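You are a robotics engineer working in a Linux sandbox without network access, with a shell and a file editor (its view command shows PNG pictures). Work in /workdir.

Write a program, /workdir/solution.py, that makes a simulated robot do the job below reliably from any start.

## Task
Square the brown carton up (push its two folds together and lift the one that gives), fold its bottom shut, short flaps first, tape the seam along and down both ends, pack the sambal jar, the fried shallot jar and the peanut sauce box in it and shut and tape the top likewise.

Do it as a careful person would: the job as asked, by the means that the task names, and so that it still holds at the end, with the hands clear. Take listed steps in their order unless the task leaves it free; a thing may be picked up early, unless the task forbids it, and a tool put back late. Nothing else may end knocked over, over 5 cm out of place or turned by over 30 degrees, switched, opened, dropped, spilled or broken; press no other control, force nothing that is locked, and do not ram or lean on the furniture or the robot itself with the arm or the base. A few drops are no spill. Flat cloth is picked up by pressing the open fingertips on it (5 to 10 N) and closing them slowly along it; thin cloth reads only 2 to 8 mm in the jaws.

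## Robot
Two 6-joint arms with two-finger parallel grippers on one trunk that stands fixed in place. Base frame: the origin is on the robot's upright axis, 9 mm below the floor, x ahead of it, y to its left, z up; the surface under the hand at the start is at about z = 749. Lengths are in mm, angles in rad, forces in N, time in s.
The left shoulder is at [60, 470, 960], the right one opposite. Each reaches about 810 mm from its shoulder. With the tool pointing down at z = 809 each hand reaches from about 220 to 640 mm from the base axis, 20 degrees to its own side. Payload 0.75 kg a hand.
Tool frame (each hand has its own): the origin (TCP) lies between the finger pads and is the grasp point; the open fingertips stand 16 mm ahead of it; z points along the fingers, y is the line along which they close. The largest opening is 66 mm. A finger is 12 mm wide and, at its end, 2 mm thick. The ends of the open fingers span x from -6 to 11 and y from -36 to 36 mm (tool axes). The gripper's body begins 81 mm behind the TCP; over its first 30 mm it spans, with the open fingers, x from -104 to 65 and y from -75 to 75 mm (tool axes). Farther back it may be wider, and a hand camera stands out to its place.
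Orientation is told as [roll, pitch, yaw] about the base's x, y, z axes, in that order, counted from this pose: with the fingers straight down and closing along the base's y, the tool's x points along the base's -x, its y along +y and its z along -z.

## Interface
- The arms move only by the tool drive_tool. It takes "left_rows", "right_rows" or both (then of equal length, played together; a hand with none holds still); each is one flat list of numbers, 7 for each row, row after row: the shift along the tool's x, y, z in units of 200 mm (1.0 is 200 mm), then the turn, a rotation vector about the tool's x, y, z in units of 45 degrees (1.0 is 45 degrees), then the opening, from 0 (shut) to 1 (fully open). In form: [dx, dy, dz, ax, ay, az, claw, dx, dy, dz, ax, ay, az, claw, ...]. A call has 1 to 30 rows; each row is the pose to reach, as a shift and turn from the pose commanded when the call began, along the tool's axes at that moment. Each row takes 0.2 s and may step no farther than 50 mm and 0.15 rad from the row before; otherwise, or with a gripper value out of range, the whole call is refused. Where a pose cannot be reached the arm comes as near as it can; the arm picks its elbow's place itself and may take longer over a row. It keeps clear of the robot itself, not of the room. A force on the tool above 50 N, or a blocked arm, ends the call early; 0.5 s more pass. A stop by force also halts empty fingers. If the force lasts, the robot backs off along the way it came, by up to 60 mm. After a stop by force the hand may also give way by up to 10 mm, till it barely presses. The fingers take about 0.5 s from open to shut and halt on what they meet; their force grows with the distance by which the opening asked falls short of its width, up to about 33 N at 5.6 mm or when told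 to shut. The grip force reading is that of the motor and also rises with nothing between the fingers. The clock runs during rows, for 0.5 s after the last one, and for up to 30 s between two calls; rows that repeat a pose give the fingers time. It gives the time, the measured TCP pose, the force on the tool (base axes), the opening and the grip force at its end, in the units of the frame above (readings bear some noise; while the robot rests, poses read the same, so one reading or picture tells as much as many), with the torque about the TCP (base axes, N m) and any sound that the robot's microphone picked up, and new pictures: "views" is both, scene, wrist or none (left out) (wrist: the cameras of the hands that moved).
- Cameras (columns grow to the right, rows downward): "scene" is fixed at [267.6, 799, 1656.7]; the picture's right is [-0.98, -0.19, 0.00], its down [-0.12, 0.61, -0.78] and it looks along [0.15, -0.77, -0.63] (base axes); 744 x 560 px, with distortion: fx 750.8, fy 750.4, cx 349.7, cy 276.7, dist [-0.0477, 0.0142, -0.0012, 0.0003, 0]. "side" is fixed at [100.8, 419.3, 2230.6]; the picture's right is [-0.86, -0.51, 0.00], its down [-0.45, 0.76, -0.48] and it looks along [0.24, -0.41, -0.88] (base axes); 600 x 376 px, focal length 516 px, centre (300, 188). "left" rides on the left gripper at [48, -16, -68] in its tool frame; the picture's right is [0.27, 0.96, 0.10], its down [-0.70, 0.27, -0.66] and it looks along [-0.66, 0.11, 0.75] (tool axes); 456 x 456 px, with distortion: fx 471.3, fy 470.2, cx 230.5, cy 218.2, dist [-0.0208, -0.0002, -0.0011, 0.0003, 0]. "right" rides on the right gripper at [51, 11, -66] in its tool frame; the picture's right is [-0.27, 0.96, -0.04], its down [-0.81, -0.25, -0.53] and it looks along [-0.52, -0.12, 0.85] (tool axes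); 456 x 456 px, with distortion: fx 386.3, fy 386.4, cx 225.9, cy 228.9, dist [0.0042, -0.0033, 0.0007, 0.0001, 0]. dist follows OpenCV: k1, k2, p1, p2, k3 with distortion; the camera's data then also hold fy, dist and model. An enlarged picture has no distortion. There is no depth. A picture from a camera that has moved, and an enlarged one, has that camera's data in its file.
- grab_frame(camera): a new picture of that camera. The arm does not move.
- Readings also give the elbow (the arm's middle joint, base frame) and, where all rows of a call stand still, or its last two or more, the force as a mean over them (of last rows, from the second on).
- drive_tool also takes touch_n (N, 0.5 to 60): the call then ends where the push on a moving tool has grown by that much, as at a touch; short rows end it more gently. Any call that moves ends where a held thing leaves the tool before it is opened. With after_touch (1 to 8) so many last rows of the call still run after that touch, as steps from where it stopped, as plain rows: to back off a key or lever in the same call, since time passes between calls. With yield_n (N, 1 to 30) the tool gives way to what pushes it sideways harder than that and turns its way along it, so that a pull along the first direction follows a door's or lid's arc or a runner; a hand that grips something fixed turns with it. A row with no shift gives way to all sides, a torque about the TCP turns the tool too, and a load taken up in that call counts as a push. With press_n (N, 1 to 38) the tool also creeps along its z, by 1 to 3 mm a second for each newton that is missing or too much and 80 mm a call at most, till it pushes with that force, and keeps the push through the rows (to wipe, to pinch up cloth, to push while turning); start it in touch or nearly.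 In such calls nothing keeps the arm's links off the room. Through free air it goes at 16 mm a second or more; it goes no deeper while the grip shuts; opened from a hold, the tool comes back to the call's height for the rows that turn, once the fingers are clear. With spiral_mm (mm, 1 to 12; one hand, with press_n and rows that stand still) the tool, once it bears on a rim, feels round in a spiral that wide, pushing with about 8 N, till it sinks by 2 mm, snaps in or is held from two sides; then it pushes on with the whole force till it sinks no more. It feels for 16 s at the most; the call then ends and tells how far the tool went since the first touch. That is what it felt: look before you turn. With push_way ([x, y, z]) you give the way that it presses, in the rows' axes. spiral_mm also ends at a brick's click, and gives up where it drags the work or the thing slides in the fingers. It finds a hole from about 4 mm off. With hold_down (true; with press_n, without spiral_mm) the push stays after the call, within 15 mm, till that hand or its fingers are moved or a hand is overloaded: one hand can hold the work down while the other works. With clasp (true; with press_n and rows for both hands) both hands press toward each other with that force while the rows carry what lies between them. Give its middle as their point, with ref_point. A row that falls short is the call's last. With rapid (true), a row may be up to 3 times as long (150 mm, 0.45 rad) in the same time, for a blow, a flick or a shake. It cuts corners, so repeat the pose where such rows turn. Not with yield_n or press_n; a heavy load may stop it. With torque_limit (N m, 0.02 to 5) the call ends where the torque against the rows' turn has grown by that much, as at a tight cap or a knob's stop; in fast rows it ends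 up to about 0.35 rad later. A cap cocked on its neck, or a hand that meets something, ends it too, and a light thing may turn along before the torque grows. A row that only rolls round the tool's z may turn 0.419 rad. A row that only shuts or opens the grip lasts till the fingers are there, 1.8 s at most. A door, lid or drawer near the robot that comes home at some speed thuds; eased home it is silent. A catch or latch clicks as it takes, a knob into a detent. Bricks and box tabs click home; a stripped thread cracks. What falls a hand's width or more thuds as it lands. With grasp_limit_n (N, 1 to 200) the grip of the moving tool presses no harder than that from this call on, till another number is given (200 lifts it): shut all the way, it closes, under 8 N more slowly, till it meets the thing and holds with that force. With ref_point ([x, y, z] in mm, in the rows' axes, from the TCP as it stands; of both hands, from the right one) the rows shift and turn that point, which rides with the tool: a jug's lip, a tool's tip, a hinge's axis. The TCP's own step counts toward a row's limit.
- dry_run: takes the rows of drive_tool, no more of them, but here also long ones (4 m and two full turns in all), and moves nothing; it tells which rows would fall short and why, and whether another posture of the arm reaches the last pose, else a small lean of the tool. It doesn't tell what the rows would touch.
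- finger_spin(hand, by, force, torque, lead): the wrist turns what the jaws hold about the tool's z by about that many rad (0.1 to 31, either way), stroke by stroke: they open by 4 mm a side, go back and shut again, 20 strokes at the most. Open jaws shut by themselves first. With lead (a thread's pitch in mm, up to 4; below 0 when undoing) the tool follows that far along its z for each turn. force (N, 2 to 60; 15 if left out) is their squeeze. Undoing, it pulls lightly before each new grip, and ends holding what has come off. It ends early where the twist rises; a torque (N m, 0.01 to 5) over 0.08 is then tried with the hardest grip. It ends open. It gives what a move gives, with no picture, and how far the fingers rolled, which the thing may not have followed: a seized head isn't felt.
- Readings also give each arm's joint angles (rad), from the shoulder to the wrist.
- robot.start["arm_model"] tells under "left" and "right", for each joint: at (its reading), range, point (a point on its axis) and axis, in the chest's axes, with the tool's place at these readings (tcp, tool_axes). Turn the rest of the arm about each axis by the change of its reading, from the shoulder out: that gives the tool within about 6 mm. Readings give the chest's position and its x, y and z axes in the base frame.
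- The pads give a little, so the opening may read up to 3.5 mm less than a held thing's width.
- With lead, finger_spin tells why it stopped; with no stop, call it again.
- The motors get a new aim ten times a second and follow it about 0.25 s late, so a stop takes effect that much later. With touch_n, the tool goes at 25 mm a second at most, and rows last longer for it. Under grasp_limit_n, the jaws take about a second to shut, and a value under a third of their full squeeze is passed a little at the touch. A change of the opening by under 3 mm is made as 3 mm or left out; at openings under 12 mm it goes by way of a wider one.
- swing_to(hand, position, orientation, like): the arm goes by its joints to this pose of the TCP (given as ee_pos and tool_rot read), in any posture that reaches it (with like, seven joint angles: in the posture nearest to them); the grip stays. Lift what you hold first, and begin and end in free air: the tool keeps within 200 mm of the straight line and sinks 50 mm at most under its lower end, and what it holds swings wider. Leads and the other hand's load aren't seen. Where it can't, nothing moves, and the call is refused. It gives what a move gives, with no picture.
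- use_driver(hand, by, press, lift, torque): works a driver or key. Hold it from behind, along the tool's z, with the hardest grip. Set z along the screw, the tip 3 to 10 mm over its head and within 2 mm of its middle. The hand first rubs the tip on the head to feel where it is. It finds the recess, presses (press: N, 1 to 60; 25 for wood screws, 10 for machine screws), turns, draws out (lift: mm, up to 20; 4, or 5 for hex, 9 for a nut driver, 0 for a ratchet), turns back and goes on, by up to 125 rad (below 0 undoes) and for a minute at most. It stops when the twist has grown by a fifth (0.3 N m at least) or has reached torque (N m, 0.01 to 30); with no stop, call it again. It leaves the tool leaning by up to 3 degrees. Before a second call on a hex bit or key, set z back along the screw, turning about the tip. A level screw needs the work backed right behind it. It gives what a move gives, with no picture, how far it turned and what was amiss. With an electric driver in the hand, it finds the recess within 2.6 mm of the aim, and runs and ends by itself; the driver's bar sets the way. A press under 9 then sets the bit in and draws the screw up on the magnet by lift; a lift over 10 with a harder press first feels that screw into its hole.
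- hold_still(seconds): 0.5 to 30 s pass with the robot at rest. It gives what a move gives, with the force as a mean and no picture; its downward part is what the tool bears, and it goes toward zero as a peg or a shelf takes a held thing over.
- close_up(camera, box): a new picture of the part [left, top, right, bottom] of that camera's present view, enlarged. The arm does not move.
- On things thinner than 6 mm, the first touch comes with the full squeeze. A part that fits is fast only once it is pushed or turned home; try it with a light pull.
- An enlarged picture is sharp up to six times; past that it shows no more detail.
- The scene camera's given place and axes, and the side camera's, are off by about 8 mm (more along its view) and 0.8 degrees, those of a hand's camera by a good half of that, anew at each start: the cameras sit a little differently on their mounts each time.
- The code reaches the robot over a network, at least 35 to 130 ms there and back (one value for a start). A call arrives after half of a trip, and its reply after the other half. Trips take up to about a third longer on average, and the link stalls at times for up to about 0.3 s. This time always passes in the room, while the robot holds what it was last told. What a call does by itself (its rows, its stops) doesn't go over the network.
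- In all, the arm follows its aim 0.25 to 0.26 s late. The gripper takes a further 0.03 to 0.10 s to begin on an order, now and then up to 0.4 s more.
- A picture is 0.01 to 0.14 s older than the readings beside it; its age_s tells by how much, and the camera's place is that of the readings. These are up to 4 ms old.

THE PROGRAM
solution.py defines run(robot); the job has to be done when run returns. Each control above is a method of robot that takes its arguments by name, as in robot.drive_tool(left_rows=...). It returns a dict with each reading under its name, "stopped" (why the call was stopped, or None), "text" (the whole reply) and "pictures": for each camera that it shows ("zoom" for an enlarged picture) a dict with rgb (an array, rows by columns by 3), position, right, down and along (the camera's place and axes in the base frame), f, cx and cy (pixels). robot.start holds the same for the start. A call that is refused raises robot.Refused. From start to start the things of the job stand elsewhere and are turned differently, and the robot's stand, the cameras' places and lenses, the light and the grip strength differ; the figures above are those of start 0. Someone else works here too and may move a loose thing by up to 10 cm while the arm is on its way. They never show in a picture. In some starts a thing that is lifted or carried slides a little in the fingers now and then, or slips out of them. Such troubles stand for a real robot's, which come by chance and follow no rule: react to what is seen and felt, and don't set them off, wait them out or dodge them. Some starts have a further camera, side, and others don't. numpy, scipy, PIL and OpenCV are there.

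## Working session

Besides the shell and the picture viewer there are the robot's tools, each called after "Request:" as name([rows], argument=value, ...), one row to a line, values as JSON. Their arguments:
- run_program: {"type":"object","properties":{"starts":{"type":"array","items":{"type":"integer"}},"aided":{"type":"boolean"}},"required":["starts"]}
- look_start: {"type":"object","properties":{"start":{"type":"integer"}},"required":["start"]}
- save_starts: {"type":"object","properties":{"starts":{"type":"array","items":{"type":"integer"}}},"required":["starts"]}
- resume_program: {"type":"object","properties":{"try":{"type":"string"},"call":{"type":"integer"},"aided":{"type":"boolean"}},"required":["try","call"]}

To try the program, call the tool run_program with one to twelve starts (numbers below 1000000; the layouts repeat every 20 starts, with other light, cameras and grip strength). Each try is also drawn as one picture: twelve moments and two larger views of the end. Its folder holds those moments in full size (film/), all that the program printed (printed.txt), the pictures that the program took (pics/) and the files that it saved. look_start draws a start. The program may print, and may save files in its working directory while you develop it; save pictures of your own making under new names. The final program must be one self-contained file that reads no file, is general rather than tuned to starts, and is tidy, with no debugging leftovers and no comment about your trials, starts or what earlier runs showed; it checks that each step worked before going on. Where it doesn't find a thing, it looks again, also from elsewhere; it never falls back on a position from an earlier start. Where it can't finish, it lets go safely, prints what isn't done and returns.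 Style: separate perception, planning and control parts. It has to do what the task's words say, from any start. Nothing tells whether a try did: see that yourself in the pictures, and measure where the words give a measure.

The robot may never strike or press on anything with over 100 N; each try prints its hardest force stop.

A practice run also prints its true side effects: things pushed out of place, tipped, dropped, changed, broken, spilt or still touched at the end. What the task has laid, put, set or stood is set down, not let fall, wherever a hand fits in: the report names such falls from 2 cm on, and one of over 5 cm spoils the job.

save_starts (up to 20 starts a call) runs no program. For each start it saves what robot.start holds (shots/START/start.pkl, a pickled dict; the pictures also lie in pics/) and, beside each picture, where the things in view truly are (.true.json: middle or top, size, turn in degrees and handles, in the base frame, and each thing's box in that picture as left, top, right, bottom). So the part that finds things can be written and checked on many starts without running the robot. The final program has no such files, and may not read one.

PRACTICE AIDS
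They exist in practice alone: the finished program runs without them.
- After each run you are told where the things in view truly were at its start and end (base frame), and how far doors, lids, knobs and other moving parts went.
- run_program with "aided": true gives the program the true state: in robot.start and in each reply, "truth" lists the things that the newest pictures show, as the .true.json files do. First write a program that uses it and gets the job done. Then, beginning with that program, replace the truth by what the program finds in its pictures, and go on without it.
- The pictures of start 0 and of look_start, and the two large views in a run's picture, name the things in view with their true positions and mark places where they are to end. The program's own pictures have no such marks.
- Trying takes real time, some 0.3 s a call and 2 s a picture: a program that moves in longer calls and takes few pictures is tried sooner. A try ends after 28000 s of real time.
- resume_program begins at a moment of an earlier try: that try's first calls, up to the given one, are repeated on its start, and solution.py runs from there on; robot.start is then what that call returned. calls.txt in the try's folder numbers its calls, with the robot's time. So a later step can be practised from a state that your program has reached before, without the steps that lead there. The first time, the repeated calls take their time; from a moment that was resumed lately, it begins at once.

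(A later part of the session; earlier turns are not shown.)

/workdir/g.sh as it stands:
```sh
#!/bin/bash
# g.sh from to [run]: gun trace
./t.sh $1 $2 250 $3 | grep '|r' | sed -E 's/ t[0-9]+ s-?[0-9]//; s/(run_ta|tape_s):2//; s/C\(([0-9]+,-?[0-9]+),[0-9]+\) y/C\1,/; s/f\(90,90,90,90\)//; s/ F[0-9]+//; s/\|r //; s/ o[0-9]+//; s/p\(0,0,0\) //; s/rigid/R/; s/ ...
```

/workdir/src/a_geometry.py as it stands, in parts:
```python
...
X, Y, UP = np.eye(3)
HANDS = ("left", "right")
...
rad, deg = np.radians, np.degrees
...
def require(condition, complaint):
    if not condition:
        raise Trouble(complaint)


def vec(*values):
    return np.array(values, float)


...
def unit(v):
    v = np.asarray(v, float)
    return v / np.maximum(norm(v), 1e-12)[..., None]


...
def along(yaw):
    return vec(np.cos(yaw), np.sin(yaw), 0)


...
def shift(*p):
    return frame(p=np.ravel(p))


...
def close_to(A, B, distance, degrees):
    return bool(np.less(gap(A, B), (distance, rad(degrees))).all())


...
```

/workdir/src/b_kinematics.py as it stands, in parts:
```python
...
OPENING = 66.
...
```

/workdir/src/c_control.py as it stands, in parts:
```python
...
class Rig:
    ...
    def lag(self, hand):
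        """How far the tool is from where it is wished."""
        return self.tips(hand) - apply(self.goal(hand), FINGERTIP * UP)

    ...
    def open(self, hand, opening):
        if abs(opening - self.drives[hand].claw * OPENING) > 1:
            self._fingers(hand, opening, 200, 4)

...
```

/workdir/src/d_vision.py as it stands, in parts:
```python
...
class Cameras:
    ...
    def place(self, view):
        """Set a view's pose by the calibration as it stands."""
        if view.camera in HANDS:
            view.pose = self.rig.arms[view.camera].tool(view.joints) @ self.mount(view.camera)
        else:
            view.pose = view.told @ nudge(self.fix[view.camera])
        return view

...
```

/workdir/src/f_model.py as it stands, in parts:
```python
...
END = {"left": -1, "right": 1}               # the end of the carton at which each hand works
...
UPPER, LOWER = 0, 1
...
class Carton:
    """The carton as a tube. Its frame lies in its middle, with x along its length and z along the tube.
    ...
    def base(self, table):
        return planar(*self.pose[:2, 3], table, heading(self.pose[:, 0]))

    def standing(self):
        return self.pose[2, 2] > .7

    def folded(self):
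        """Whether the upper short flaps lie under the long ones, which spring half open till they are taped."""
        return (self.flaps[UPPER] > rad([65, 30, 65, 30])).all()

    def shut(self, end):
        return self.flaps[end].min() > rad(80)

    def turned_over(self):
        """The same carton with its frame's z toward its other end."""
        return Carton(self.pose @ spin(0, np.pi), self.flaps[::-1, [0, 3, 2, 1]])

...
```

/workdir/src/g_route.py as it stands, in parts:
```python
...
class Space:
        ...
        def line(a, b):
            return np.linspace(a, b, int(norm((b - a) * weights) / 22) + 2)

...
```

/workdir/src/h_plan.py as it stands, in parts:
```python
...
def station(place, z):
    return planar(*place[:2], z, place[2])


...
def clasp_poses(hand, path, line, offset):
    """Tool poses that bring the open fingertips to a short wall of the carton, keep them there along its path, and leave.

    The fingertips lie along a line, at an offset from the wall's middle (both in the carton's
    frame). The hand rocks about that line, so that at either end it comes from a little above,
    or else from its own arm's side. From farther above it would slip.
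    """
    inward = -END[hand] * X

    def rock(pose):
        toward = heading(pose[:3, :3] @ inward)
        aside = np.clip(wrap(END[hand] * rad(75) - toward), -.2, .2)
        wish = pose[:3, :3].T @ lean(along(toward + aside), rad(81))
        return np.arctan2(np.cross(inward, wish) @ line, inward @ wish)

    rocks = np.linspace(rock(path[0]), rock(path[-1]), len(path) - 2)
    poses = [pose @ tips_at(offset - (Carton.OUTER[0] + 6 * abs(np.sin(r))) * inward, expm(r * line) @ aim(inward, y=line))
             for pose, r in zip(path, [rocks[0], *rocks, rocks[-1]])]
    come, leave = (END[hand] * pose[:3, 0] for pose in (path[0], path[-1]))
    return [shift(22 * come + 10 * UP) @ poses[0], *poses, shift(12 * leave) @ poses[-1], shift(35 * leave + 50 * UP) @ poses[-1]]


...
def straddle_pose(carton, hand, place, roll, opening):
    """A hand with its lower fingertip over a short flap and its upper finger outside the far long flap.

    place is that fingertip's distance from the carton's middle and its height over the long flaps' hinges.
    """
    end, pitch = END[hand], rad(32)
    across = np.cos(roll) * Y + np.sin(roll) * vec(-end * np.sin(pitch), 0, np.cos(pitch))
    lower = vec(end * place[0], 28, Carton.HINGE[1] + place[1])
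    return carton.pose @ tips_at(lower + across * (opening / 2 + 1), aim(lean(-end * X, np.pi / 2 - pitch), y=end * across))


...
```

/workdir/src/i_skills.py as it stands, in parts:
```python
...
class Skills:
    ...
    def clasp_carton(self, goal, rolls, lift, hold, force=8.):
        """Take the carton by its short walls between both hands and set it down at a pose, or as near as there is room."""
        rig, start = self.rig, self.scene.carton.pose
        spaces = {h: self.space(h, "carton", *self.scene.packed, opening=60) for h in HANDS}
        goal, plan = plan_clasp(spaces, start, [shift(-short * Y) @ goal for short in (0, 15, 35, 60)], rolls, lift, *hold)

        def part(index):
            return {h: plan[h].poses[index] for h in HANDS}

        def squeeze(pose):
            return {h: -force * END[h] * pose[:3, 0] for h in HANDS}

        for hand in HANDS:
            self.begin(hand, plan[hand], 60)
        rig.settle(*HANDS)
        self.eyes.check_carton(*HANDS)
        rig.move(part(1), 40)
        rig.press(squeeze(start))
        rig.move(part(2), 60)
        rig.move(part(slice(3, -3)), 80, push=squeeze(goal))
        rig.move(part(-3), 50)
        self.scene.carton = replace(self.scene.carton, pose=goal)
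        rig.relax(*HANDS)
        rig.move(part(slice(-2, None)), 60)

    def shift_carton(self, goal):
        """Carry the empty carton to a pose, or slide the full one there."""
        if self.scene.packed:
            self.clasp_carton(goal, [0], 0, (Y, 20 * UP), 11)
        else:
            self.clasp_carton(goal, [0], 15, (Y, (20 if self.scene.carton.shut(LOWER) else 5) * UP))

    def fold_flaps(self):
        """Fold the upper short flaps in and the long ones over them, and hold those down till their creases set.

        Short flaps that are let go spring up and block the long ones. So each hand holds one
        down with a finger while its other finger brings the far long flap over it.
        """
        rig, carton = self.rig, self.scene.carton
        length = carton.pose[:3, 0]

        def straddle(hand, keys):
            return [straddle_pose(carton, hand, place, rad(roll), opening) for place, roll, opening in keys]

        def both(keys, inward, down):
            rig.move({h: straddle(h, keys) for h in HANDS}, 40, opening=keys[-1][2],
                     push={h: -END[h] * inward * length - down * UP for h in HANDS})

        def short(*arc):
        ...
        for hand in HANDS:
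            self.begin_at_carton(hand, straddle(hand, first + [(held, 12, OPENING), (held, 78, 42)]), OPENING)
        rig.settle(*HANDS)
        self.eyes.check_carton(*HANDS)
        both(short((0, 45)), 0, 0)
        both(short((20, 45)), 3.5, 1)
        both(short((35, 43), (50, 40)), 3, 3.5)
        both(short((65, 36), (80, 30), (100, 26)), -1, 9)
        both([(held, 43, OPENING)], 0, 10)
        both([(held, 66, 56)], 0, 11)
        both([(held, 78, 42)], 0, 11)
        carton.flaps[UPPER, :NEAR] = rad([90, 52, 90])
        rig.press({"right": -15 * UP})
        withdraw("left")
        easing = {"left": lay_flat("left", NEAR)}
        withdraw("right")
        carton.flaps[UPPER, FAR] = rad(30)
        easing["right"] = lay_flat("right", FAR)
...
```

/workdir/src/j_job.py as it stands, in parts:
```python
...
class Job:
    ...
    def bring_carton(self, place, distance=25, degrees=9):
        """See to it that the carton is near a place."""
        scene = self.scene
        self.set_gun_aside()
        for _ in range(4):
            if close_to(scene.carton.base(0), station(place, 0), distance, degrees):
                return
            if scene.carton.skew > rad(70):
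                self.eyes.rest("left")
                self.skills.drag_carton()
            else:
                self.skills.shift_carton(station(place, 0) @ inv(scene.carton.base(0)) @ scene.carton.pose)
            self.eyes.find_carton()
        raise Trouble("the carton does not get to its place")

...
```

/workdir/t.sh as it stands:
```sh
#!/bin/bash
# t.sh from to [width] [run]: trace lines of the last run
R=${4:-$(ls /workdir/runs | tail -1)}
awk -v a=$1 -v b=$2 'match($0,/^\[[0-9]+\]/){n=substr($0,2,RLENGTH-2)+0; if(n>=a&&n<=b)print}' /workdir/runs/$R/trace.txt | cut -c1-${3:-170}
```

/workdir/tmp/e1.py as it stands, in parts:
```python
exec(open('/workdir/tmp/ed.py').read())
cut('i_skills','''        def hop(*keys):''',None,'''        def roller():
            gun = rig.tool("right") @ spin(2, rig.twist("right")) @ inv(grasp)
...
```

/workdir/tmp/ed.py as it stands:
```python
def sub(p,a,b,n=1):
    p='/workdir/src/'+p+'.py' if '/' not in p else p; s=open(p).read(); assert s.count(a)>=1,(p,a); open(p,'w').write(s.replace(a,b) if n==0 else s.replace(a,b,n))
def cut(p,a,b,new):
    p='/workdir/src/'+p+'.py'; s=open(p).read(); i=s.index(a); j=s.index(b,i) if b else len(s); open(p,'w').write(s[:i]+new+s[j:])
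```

```bash
cd /workdir; for s in 17 20 31 4 10; do echo "== $s"; grep -E "square_up|turn_bottom" runs/067_start$s/log.txt; grep -E "fold_f:24(6[0-9])" runs/067_start$s/trace.txt | grep "|l.*|r" | grep -v "p(0,0,0)" | head -6 | cut -c1-140 | sed 's/fold_f://'; done
```

```text
== 17
118-169 square_up 126s C(429,-40,811) y-84 t90 s-2 f(0,0,0,0)  
169-198 turn_bottom_up 80s C(424,35,857) y-86 t0 s13 f(0,0,0,0)  
[209] 2462 C(409,94,857) y-66 t0 s40 f(5,-1,1,0) |l e(-4,-5,0) p(0,-3,-1) o66 |r e(-6,5,0) p(0,3,-1) o66 
[210] 2463 C(428,121,857) y-64 t0 s58 f(3,-1,1,0) |l e(-4,-2,-2) p(0,-3,-4) o66 |r e(-3,2,-1) p(0,3,-4) o66 
[211] 2464 C(425,112,857) y-66 t0 s51 f(1,2,1,0) |l e(2,7,-12) p(0,1,-9) o66 |r e(1,-7,-16) p(0,-1,-9) o66 
[212] 2465 C(396,103,866) y-67 t8 s36 f(1,2,1,0) |l e(-2,6,-16) p(0,0,-10) o66 |r e(-2,-5,-20) p(0,0,-10) o66 
[213] 2466 C(370,94,857) y-76 t0 s23 f(1,2,1,0) |l e(-3,4,-17) p(0,0,-11) o57 |r e(-2,-6,-21) p(0,0,-11) o57 
[214] 2467 C(362,92,857) y-79 t0 s19 f(1,2,1,0) |l e(-2,4,-14) p(0,0,-11) o42 |r e(-2,-5,-20) p(0,0,-11) o43 
== 20
123-172 square_up 124s C(421,-49,822) y-86 t90 s-2 f(0,0,0,0)  
172-198 turn_bottom_up 62s C(412,24,868) y-87 t0 s7 f(0,0,0,0)  
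[210] 2462 C(397,86,868) y-68 t0 s39 f(6,-2,4,-1) |l e(-4,-6,-2) p(0,-3,-1) o66 |r e(-7,6,-3) p(0,3,-1) o66 
[211] 2463 C(419,112,868) y-66 t0 s59 f(5,-2,5,-2) |l e(-5,-3,-5) p(0,-3,-4) o66 |r e(-5,5,-4) p(0,3,-4) o66 
[212] 2464 C(416,104,868) y-67 t0 s52 f(1,1,2,-1) |l e(3,7,-13) p(0,1,-9) o66 |r e(0,-7,-17) p(0,-1,-9) o66 
[213] 2465 C(377,90,872) y-68 t4 s33 f(1,2,1,-1) |l e(-1,5,-17) p(0,0,-10) o66 |r e(-3,-5,-20) p(0,0,-10) o66 
[214] 2466 C(358,80,867) y-75 t3 s22 f(1,2,1,-1) |l e(-2,4,-18) p(0,0,-11) o56 |r e(-2,-5,-19) p(0,0,-11) o56 
[215] 2467 C(347,82,866) y-76 t6 s21 f(1,2,1,-1) |l e(-2,5,-17) p(0,0,-11) o42 |r e(-3,-4,-18) p(0,0,-11) o41 
== 31
118-167 square_up 124s C(422,-50,821) y-86 t90 s-2 f(0,0,0,0)  
167-193 turn_bottom_up 65s C(422,22,867) y-87 t0 s6 f(0,0,0,0)  
[204] 2462 C(404,78,867) y-67 t0 s38 f(6,-2,4,0) |l e(-7,-7,0) p(0,-3,-1) o66 |r e(-4,5,0) p(0,3,-1) o66 
[205] 2463 C(426,108,867) y-65 t0 s58 f(5,-3,5,-3) |l e(-5,-3,-3) p(0,-3,-4) o66 |r e(-3,3,-1) p(0,3,-4) o66 
[206] 2464 C(426,101,867) y-66 t0 s52 f(1,2,1,-1) |l e(2,8,-12) p(0,1,-9) o66 |r e(2,-7,-16) p(0,-1,-9) o66 
[207] 2465 C(393,92,875) y-67 t7 s37 f(1,2,1,-1) |l e(-2,6,-18) p(0,0,-10) o66 |r e(-1,-5,-19) p(0,0,-10) o66 
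[208] 2466 C(366,76,867) y-76 t0 s20 f(1,2,1,-1) |l e(-3,5,-18) p(0,0,-11) o56 |r e(-3,-5,-20) p(0,0,-11) o55 
[209] 2467 C(356,79,867) y-78 t0 s19 f(1,2,0,-1) |l e(-1,4,-13) p(0,0,-11) o42 |r e(-3,-4,-20) p(0,0,-11) o42 
== 4
117-167 square_up 124s C(424,-42,823) y-84 t90 s-2 f(0,0,0,0)  
167-191 turn_bottom_up 71s C(420,31,868) y-86 t0 s11 f(0,0,0,0)  
[200] 2462 C(402,84,868) y-66 t0 s38 f(6,-2,5,-1) |l e(-5,-6,-1) p(0,-3,-1) o66 |r e(-3,3,-2) p(0,3,-1) o66 
[201] 2463 C(426,117,868) y-64 t0 s60 f(5,-3,5,-3) |l e(-4,-3,-4) p(0,-3,-4) o66 |r e(-3,3,-4) p(0,3,-4) o66 
[202] 2464 C(421,107,868) y-64 t0 s53 f(0,2,1,-1) |l e(1,8,-13) p(0,1,-9) o66 |r e(3,-7,-17) p(0,-1,-9) o66 
[203] 2465 C(390,94,880) y-63 t12 s37 f(0,2,1,-1) |l e(-4,6,-18) p(0,0,-10) o66 |r e(0,-5,-19) p(0,0,-10) o66 
[204] 2466 C(369,84,886) y-64 t22 s28 f(0,2,1,-1) |l e(-3,4,-17) p(0,0,-11) o57 |r e(-2,-4,-19) p(0,0,-11) o56 
[205] 2467 C(351,77,887) y-65 t30 s26 f(0,2,1,-1) |l e(-3,4,-16) p(0,0,-11) o42 |r e(-1,-5,-20) p(0,0,-11) o43 
== 10
186-238 square_up 131s C(420,-39,812) y-82 t90 s-2 f(0,0,0,0)  
238-261 turn_bottom_up 61s C(422,16,857) y-88 t0 s1 f(0,0,0,0)  
[272] 2462 C(422,16,857) y-87 t0 s1 f(23,0,22,0) |l e(-3,-2,-1) p(0,-3,-1) o66 |r e(-3,2,-1) p(0,3,-1) o66 
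[273] 2463 C(422,16,857) y-87 t0 s1 f(49,0,48,0) |l e(-1,-3,1) p(0,-3,-4) o66 |r e(-3,3,2) p(0,3,-4) o66 
[274] 2464 C(422,16,857) y-87 t0 s1 f(99,0,99,0) |l e(-1,-1,-2) p(0,1,-9) o65 |r e(-1,0,-1) p(0,-1,-9) o66 
[275] 2465 C(422,16,857) y-87 t0 s1 f(94,7,94,0) |l e(-2,-1,1) p(0,0,-10) o65 |r e(-2,0,1) p(0,0,-10) o65 
[276] 2466 C(419,16,857) y-87 t0 s1 f(94,34,94,0) |l e(-1,-2,0) p(0,0,-11) o55 |r e(-2,1,0) p(0,0,-11) o54 
[277] 2467 C(418,16,857) y-87 t0 s1 f(96,54,96,0) |l e(-2,-3,-1) p(0,0,-11) o40 |r e(-3,3,-1) p(0,0,-11) o42 
```

```bash
cd /workdir && ./t.sh 177 204 150 067_start31 | grep -v "^\[[0-9]*\] C" | sed -E 's/(clasp_|fold_f)://; s/ o[0-9]+//g' | awk 'NR<10 || NR>17'; echo; for s in 17 20 4 10 15 43 56 6; do echo -n "$s: "; grep -E "clasp_:24(0[2-9]|1)" runs/067_start$s/trace.txt | head -7 | sed -E 's/.* y(-?[0-9]+) t([0-9]+) s(-?[0-9]+).*/y\1,t\2,s\3/' | tr '\n' ' '; grep -m1 -oE "F[0-9]+ rigid" runs/067_start$s/trace.txt | tr '\n' ' '; echo; done
```

```text
[179] 2402 C(422,-50,821) y-85 t90 s0 f(0,0,0,0) |l e(1,0,0) p(0,0,0) |r e(0,0,1) p(0,0,0) 
[180] 2403 C(422,-50,821) y-86 t90 s1 f(0,0,0,0) |l e(1,-1,0) p(1,-8,0) |r e(0,1,0) p(-1,8,0) 
[181] 2404 C(419,-47,906) y-85 t89 s3 f(0,0,0,0) |l e(-2,0,-1) p(1,-8,0) |r e(-2,1,-1) p(-1,8,0) 
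[182] 2405 C(420,19,906) y-86 t0 s6 f(0,0,0,0) |l e(-4,-2,-1) p(0,-8,0) |r e(2,-2,-1) p(0,8,0) 
[183] 2406 C(421,21,867) y-86 t0 s6 f(0,0,0,0) |l e(-2,-1,0) p(0,-8,0) |r e(2,-1,-1) p(0,8,0) 
[184] 2408 C(422,22,867) y-87 t0 s6 f(0,0,0,0) |l e(1,1,0) p(0,0,0) |r e(1,0,-1) p(0,0,0) 
[185] 2409 C(422,22,867) y-87 t0 s6 f(0,0,0,0) |l e(0,0,0) p(0,0,0) |r e(0,0,0) p(0,0,0) 
[194] 2458 C(422,22,867) y-87 t0 s6 f(0,0,0,0) |l e(1,1,0) p(0,0,0) 
[195] 2458 C(422,22,867) y-87 t0 s6 f(0,0,0,0) |r e(-2,1,0) p(0,0,0) 

17: y-84,t90,s-0 y-84,t90,s1 y-83,t90,s9 y-84,t0,s15 y-85,t0,s15 y-86,t0,s13 y-86,t0,s13 
20: y-86,t90,s-1 y-86,t90,s-0 y-86,t90,s4 y-85,t0,s7 y-86,t0,s7 y-87,t0,s7 y-87,t0,s7 
4: y-84,t90,s0 y-84,t90,s1 y-84,t90,s8 y-84,t0,s12 y-84,t0,s12 y-85,t0,s11 y-86,t0,s11 
10: y-82,t90,s-0 y-82,t90,s0 y-82,t90,s0 y-87,t0,s1 y-87,t0,s1 y-88,t0,s1 y-88,t0,s1 F23 rigid 
15: y-88,t90,s-0 y-88,t90,s0 y-88,t90,s0 y-87,t0,s1 y-87,t1,s1 y-88,t0,s1 y-88,t0,s1 F25 rigid 
43: y-80,t90,s-1 y-80,t90,s-1 y-80,t90,s-1 y-87,t0,s2 y-87,t0,s2 y-87,t0,s2 y-87,t0,s2 F34 rigid 
56: y-85,t90,s0 y-84,t90,s0 y-84,t89,s-1 y-86,t1,s0 y-87,t0,s-1 y-87,t0,s-1 y-87,t0,s-1 F30 rigid 
6: y-86,t90,s-1 y-86,t90,s-0 y-87,t90,s-0 y-87,t0,s1 y-88,t0,s1 y-88,t0,s1 y-88,t0,s1 F33 rigid 
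```

```bash
cd /workdir; cat > tmp/e.py <<'EOF'
exec(open('/workdir/tmp/ed.py').read())
sub('f_model','''    def turned_over(self):''','''    def askew(self):
        """Whether it stands open at both ends and so far out of square that a push on its short flaps would flatten it."""
        return self.standing() and not self.folded() and not self.shut(LOWER) and self.skew > rad(1.5)

    def turned_over(self):''')
sub('h_plan','''    inward = -END[hand] * X

    def rock''','''    inward = -END[hand] * unit(X - line[0] * line)

    def rock''')
sub('h_plan','offset - (Carton.OUTER[0] + 6 * abs(np.sin(r))) * inward,','offset + END[hand] * (Carton.OUTER[0] + 6 * abs(np.sin(r))) * X,')
sub('i_skills','''        rig, start = self.rig, self.scene.carton.pose
''','''        rig, carton = self.rig, self.scene.carton
        start = carton.pose @ shift(Carton.HALF[1] * np.sin(carton.skew) * X)
''')
sub('i_skills','self.scene.carton = replace(self.scene.carton, pose=goal)','self.scene.carton = replace(carton, pose=goal, skew=0.)')
cut('i_skills','    def shift_carton(','    def fold_flaps','''    def shift_carton(self, goal):
        """Slide the full carton to a pose, or carry the empty one there; the open tube is held a little past square meanwhile."""
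        carton = self.scene.carton
        if self.scene.packed:
            self.clasp_carton(goal, [0], 0, (Y, 20 * UP), 11)
        elif carton.shut(LOWER):
            self.clasp_carton(goal, [0], 15, (Y, 20 * UP))
        else:
            self.clasp_carton(goal, [0], 15, (Y if carton.folded() else along(rad(96)), 5 * UP))

''')
sub('j_job','if close_to(scene.carton.base(0), station(place, 0), distance, degrees):','if close_to(scene.carton.base(0), station(place, 0), distance, degrees) and not scene.carton.askew():')
sub('h_plan','''    place is that fingertip's distance from the carton's middle and its height over the long flaps' hinges.
''','''    place is that fingertip's distance from the carton's middle and its height over the long flaps' hinges.
    While the flaps stand, the two hands push a little out of line, against the tube's bent to fall flat.
''')
sub('h_plan','lower = vec(end * place[0], 28, Carton.HINGE[1] + place[1])','lower = vec(end * place[0], 28 + end * np.clip(place[1] / 8, 0, 3), Carton.HINGE[1] + place[1])')
sub('i_skills','''        both([(held, 43, OPENING)], 0, 10)
''','''        require(all(abs(rig.lag(h)[2]) < 8 for h in HANDS), "a short flap does not go down")
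        both([(held, 43, OPENING)], 0, 10)
''')
EOF
python3 tmp/e.py; grep -hE "p\(0,1,-9\)|p\(-?[01],1,-9\)" runs/06[27]*/trace.txt | sed -E 's/.*f\(([0-9]+),.*l e(\([^)]*\)).*r e(\([^)]*\)).*/\1\2\3/' | tr '\n' ' '; echo; ./g.sh 318 343 067_start15 | tail -19
```

```text
99(1,1,-1)(-1,2,-2) 99(1,0,-1)(0,0,-1) 99(1,-1,-1)(-1,2,-1) 98(-1,0,-1)(-1,2,-1) 99(-2,-2,-2)(0,0,-3) 99(-1,-1,-2)(-1,0,-1) 99(0,0,-2)(0,0,-2) 99(1,0,-3)(-2,1,-3) 1(2,7,-12)(1,-7,-16) 1(1,6,-10)(1,-7,-15) 1(3,7,-13)(0,-7,-17) 1(2,8,-12)(2,-7,-16) 0(1,8,-13)(3,-7,-17) 99(-1,-2,1)(0,0,-2) 99(0,1,0)(-2,3,-1) 98(-1,-3,0)(-3,1,0) 99(0,0,-2)(0,1,-2) 
[321] 635 C412,-62,-64  e(-1,1,-1) tw0 R(-135,-2,48) T(-125,1,43) tw(-1,0) 
[322] 635 C412,-62,-64  e(-1,0,-1) tw0 R(-135,-3,48) T(-123,3,41) tw(-1,1) 
[323] 635 C412,-62,-64  e(-1,0,2) tw0 R(-134,-2,51) T(-123,3,46) tw(-1,1) 
[324] 636 C412,-62,-64  e(-2,1,1) tw0 R(-126,-4,50) T(-117,1,43) tw(-1,0) 
[325] 636 C412,-62,-64  e(8,-4,1) p(2,-4,0) tw5 R(-114,1,54) T(-118,7,32) tw(-7,1) 
[326] 636 C412,-62,-64  e(9,-5,3) p(2,-4,0) tw10 R(-104,1,65) T(-116,5,32) tw(-11,0) rip
[327] 636 C412,-62,-64  e(8,-5,2) p(2,-4,0) tw15 R(-96,1,49) T(-116,8,3) tw(-16,1) rip
[328] 639 C412,-62,-64  e(0,0,1) p(2,-4,0) tw17 R(-88,-3,50) T(-116,3,0) tw(-18,1) 
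[329] 639 C412,-63,-64  e(-2,0,1) p(2,-4,0) tw18 R(-82,-4,49) T(-117,2,1) tw(-19,1) snap
[330] 642 C412,-63,-64  e(4,-2,-2) tw18 R(-84,0,41) T(-127,6,0) tw(-19,1) 
[331] 643 C412,-63,-64  e(0,0,-4) tw18 R(-104,-3,157) T(-150,3,121) tw(-19,1) 
[334] 563 C418,-45,-63  e(-1,1,-1) tw0 R(413,-137,18) T(423,-123,11) tw(-2,0) 
[335] 564 C418,-45,-63  e(-5,72,61) tw-0 R(476,-103,42) T(487,-90,49) tw(-1,1) 
[336] 564 C418,-45,-63  e(2,0,2) tw-0 R(584,-132,-21) T(596,-118,-19) tw(-1,1) 
[337] leave_:2522 C418,-45,-63  e(2,0,1) 
[338] leave_:2522 C418,-45,-63  e(2,-1,1) 
[339] leave_:2524 C418,-45,-63  e(1,0,1) 
[340] C418,-45,-63  e(-1,1,3) 
[341] C418,-45,-63  e(-1,1,3) 
```

```bash
cd /workdir && ls && cat b.sh && wc -l src/*.py
```

```text
__pycache__
b.sh
exp
g.sh
l.sh
ls.sh
mk.sh
mont.py
old
pics
runs
shots
solution.py
src
start0
t.sh
tmp
#!/bin/bash
# b.sh harness.py [resume state path or -] [stop step]
cd /workdir; R=None; [ -n "$2" ] && [ "$2" != - ] && R="'$2'"; echo "RESUME=$R; STOP=${3:-None}" > tmp/cfg.py
cat src/a_geometry.py src/b_kinematics.py src/c_control.py src/f_model.py src/d_vision.py src/e_calib.py src/e2*.py src/g_route.py src/h_plan.py src/h2*.py src/i_skills.py src/j_job.py src/dev.py tmp/cfg.py $1 2>/dev/null > solution.py; python3 -m py_compile solution.py
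   168 src/a_geometry.py
   183 src/b_kinematics.py
   244 src/c_control.py
   247 src/d_vision.py
    91 src/dev.py
   307 src/e2_wire.py
    86 src/e2x_table.py
   114 src/e_calib.py
   162 src/f_model.py
   176 src/g_route.py
   193 src/h2_eyes.py
   348 src/h_plan.py
   428 src/i_skills.py
   178 src/j_job.py
  2925 total
```

```bash
cd /workdir && cat src/j_job.py
```

```text
# ======================================================================================
# The job
# ======================================================================================

class Job:
    TRIES = 6

    def __init__(self, robot):
        self.rig = Rig(robot)
        self.eyes = Eyes(self.rig)
        self.scene, self.skills = self.eyes.scene, Skills(self.rig, self.eyes)
        self.seams = 0

    def steps(self):
        """Each step's name, the test that tells whether it is done, and what does it."""
        scene = self.scene
        return [("find the things", lambda: scene.corner is not None, self.survey),
                ("set the goods aside", lambda: not plan_parking(scene, self.rig.arms["left"]), self.set_goods_aside),
                ("square the carton up", lambda: abs(scene.carton.skew) < rad(14), self.square_up),
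                ("stand it bottom up", lambda: scene.carton.standing(), self.turn_bottom_up),
                ("fold its bottom shut", lambda: scene.carton.folded(), self.fold),
                ("tape its bottom", lambda: self.seams > 0, self.tape),
                ("stand it upright", lambda: scene.carton.shut(LOWER), self.turn_upright),
                ("open its top", lambda: scene.carton.flaps[UPPER, NEAR] < rad(-30), self.open_up),
                ("pack the jars and the box", lambda: not scene.loose_goods(), self.pack),
                ("fold its top shut", lambda: scene.carton.folded(), self.fold),
                ("tape its top", lambda: self.seams > 1, self.tape),
                ("put the tape gun back", lambda: close_to(scene.gun.pose, scene.gun_home, 25, 15), self.put_gun_back),
                ("take the hands clear", lambda: all(close_to(self.rig.tool(h), REST[h], 50, 30) for h in HANDS), self.stand_clear)]

    def achieve(self, name, done, act):
        for _ in range(self.TRIES):
            if done():
                return
            try:
                act()
            except Trouble as trouble:
                print(f"Trying to {name}: {trouble}")
                self.skills.back_off()
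                if self.scene.corner is not None:
                    self.eyes.review()
        require(done(), f"{self.TRIES} tries to {name} failed")

    def survey(self):
        for hand in HANDS:
            self.rig.restart(hand)
        self.eyes.survey()

    def set_goods_aside(self):
        """Move the goods out of the work zone and to the left hand, which packs them."""
        scene, skills = self.scene, self.skills
        self.eyes.rest("right")
        for there in plan_parking(scene, self.rig.arms["left"]):
            plan = plan_carry(skills.space("left", there.name), scene.goods[there.name], there)
            for _ in range(2):
                if plan.rating < .12:
                    self.bring_nearer(there.name)
                    plan = plan_carry(skills.space("left", there.name), scene.goods[there.name], there)
            skills.carry(plan)
        self.eyes.find_goods()

    def bring_nearer(self, name):
        """Bring a good that the left hand cannot grasp toward it."""
        good, space = self.scene.goods[name], self.skills.space("right", name)
        plans = (plan_carry(space, good, there) for there in handover_spots(self.scene, good))
        plan = next((plan for plan in plans if plan.rating > .12), None)
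        self.eyes.rest("left")
        if plan:
            self.skills.carry(plan)
            self.eyes.rest("right")
        else:
            require(name == BOX, f"neither hand reaches the {name}")
            self.skills.pull_box()
            self.eyes.rest("right")
            self.eyes.find_box()

    def set_gun_aside(self):
        """See to it that the gun lies on its plate, out of the work zone."""
        for _ in range(3):
            if self.scene.gun.quarters:
                self.skills.roll_gun()
                self.eyes.find_gun()
        require(not self.scene.gun.quarters, "the tape gun does not lie as it should")
        goal = plan_gun_aside(self.scene)
        if not close_to(goal, self.scene.gun.pose, 15, 10):
            self.skills.slide_gun(goal)
            self.eyes.find_gun()

    def bring_carton(self, place, distance=25, degrees=9):
        """See to it that the carton is near a place."""
        scene = self.scene
        self.set_gun_aside()
        for _ in range(4):
            if close_to(scene.carton.base(0), station(place, 0), distance, degrees) and not scene.carton.askew():
                return
            if scene.carton.skew > rad(70):
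                self.eyes.rest("left")
                self.skills.drag_carton()
            else:
                self.skills.shift_carton(station(place, 0) @ inv(scene.carton.base(0)) @ scene.carton.pose)
            self.eyes.find_carton()
        raise Trouble("the carton does not get to its place")

    def square_up(self):
        self.bring_carton(SQUARING)
        self.skills.square_carton()
        self.eyes.find_carton()

    def turn_bottom_up(self):
        self.skills.clasp_carton(station(FOLDING, self.scene.table + Carton.RIM), [-np.pi / 2], 40, (UP, 10 * Y))
        self.eyes.find_carton()

    def fold(self):
        self.bring_carton(FOLDING)
        self.skills.fold_flaps()
        self.eyes.find_carton()

    def tape(self):
        """Tape the upper seam, unless an attempt that was cut short has done so."""
        if not (self.scene.carton.shut(UPPER) and self.eyes.check_tape()):
            self.bring_carton(TAPING, 14, 4)
            heard_whole = self.skills.tape_seam()
            self.eyes.find_gun()
            self.eyes.find_carton()
            require(self.scene.carton.shut(UPPER), "the tape does not hold the flaps down")
            require(heard_whole or self.eyes.check_tape(), "the tape has a gap")
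        self.seams += 1

    def turn_upright(self):
        self.set_gun_aside()
        goal = station(FOLDING, self.scene.table + Carton.OUTER[2]) @ spin(0, np.pi)
        self.skills.clasp_carton(goal, [np.pi, -np.pi], 40, (Y, -15 * UP))
        self.scene.carton = self.scene.carton.turned_over()
        self.eyes.find_carton()

    def open_up(self):
        self.bring_carton(FOLDING)
        self.skills.open_near_flap()
        self.eyes.find_carton()

    def pack(self):
        scene = self.scene
        for name in SLOTS:
            if name not in scene.packed:
                self.bring_carton(FOLDING)
                self.eyes.rest("right")
                plan = plan_packing(self.skills.space("left", name, opening=56), scene.carton, scene.goods[name])
                if plan.pick.rating < .05:
                    self.set_goods_aside()
                    return
                self.skills.carry(plan)
                self.eyes.find_packed(name)
                scene.packed.append(name)
                self.eyes.find_carton()

    def put_gun_back(self):
        self.bring_carton(FOLDING)
        self.skills.slide_gun(self.scene.gun_home)
        self.eyes.find_gun()

    def stand_clear(self):
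        self.eyes.rest(*HANDS)


def run(robot):
    job = Job(robot)
    steps = job.steps()
    try:
        while steps:
            job.achieve(*steps[0])
            del steps[0]
        print("Done: the carton is packed and taped shut.")
    except (Trouble, robot.Refused) as trouble:
        print(f"Giving up, as {trouble}. Not done: {', '.join(name for name, _, _ in steps)}.")
        with contextlib.suppress(Trouble, robot.Refused):
            job.skills.back_off()
            job.stand_clear()
```

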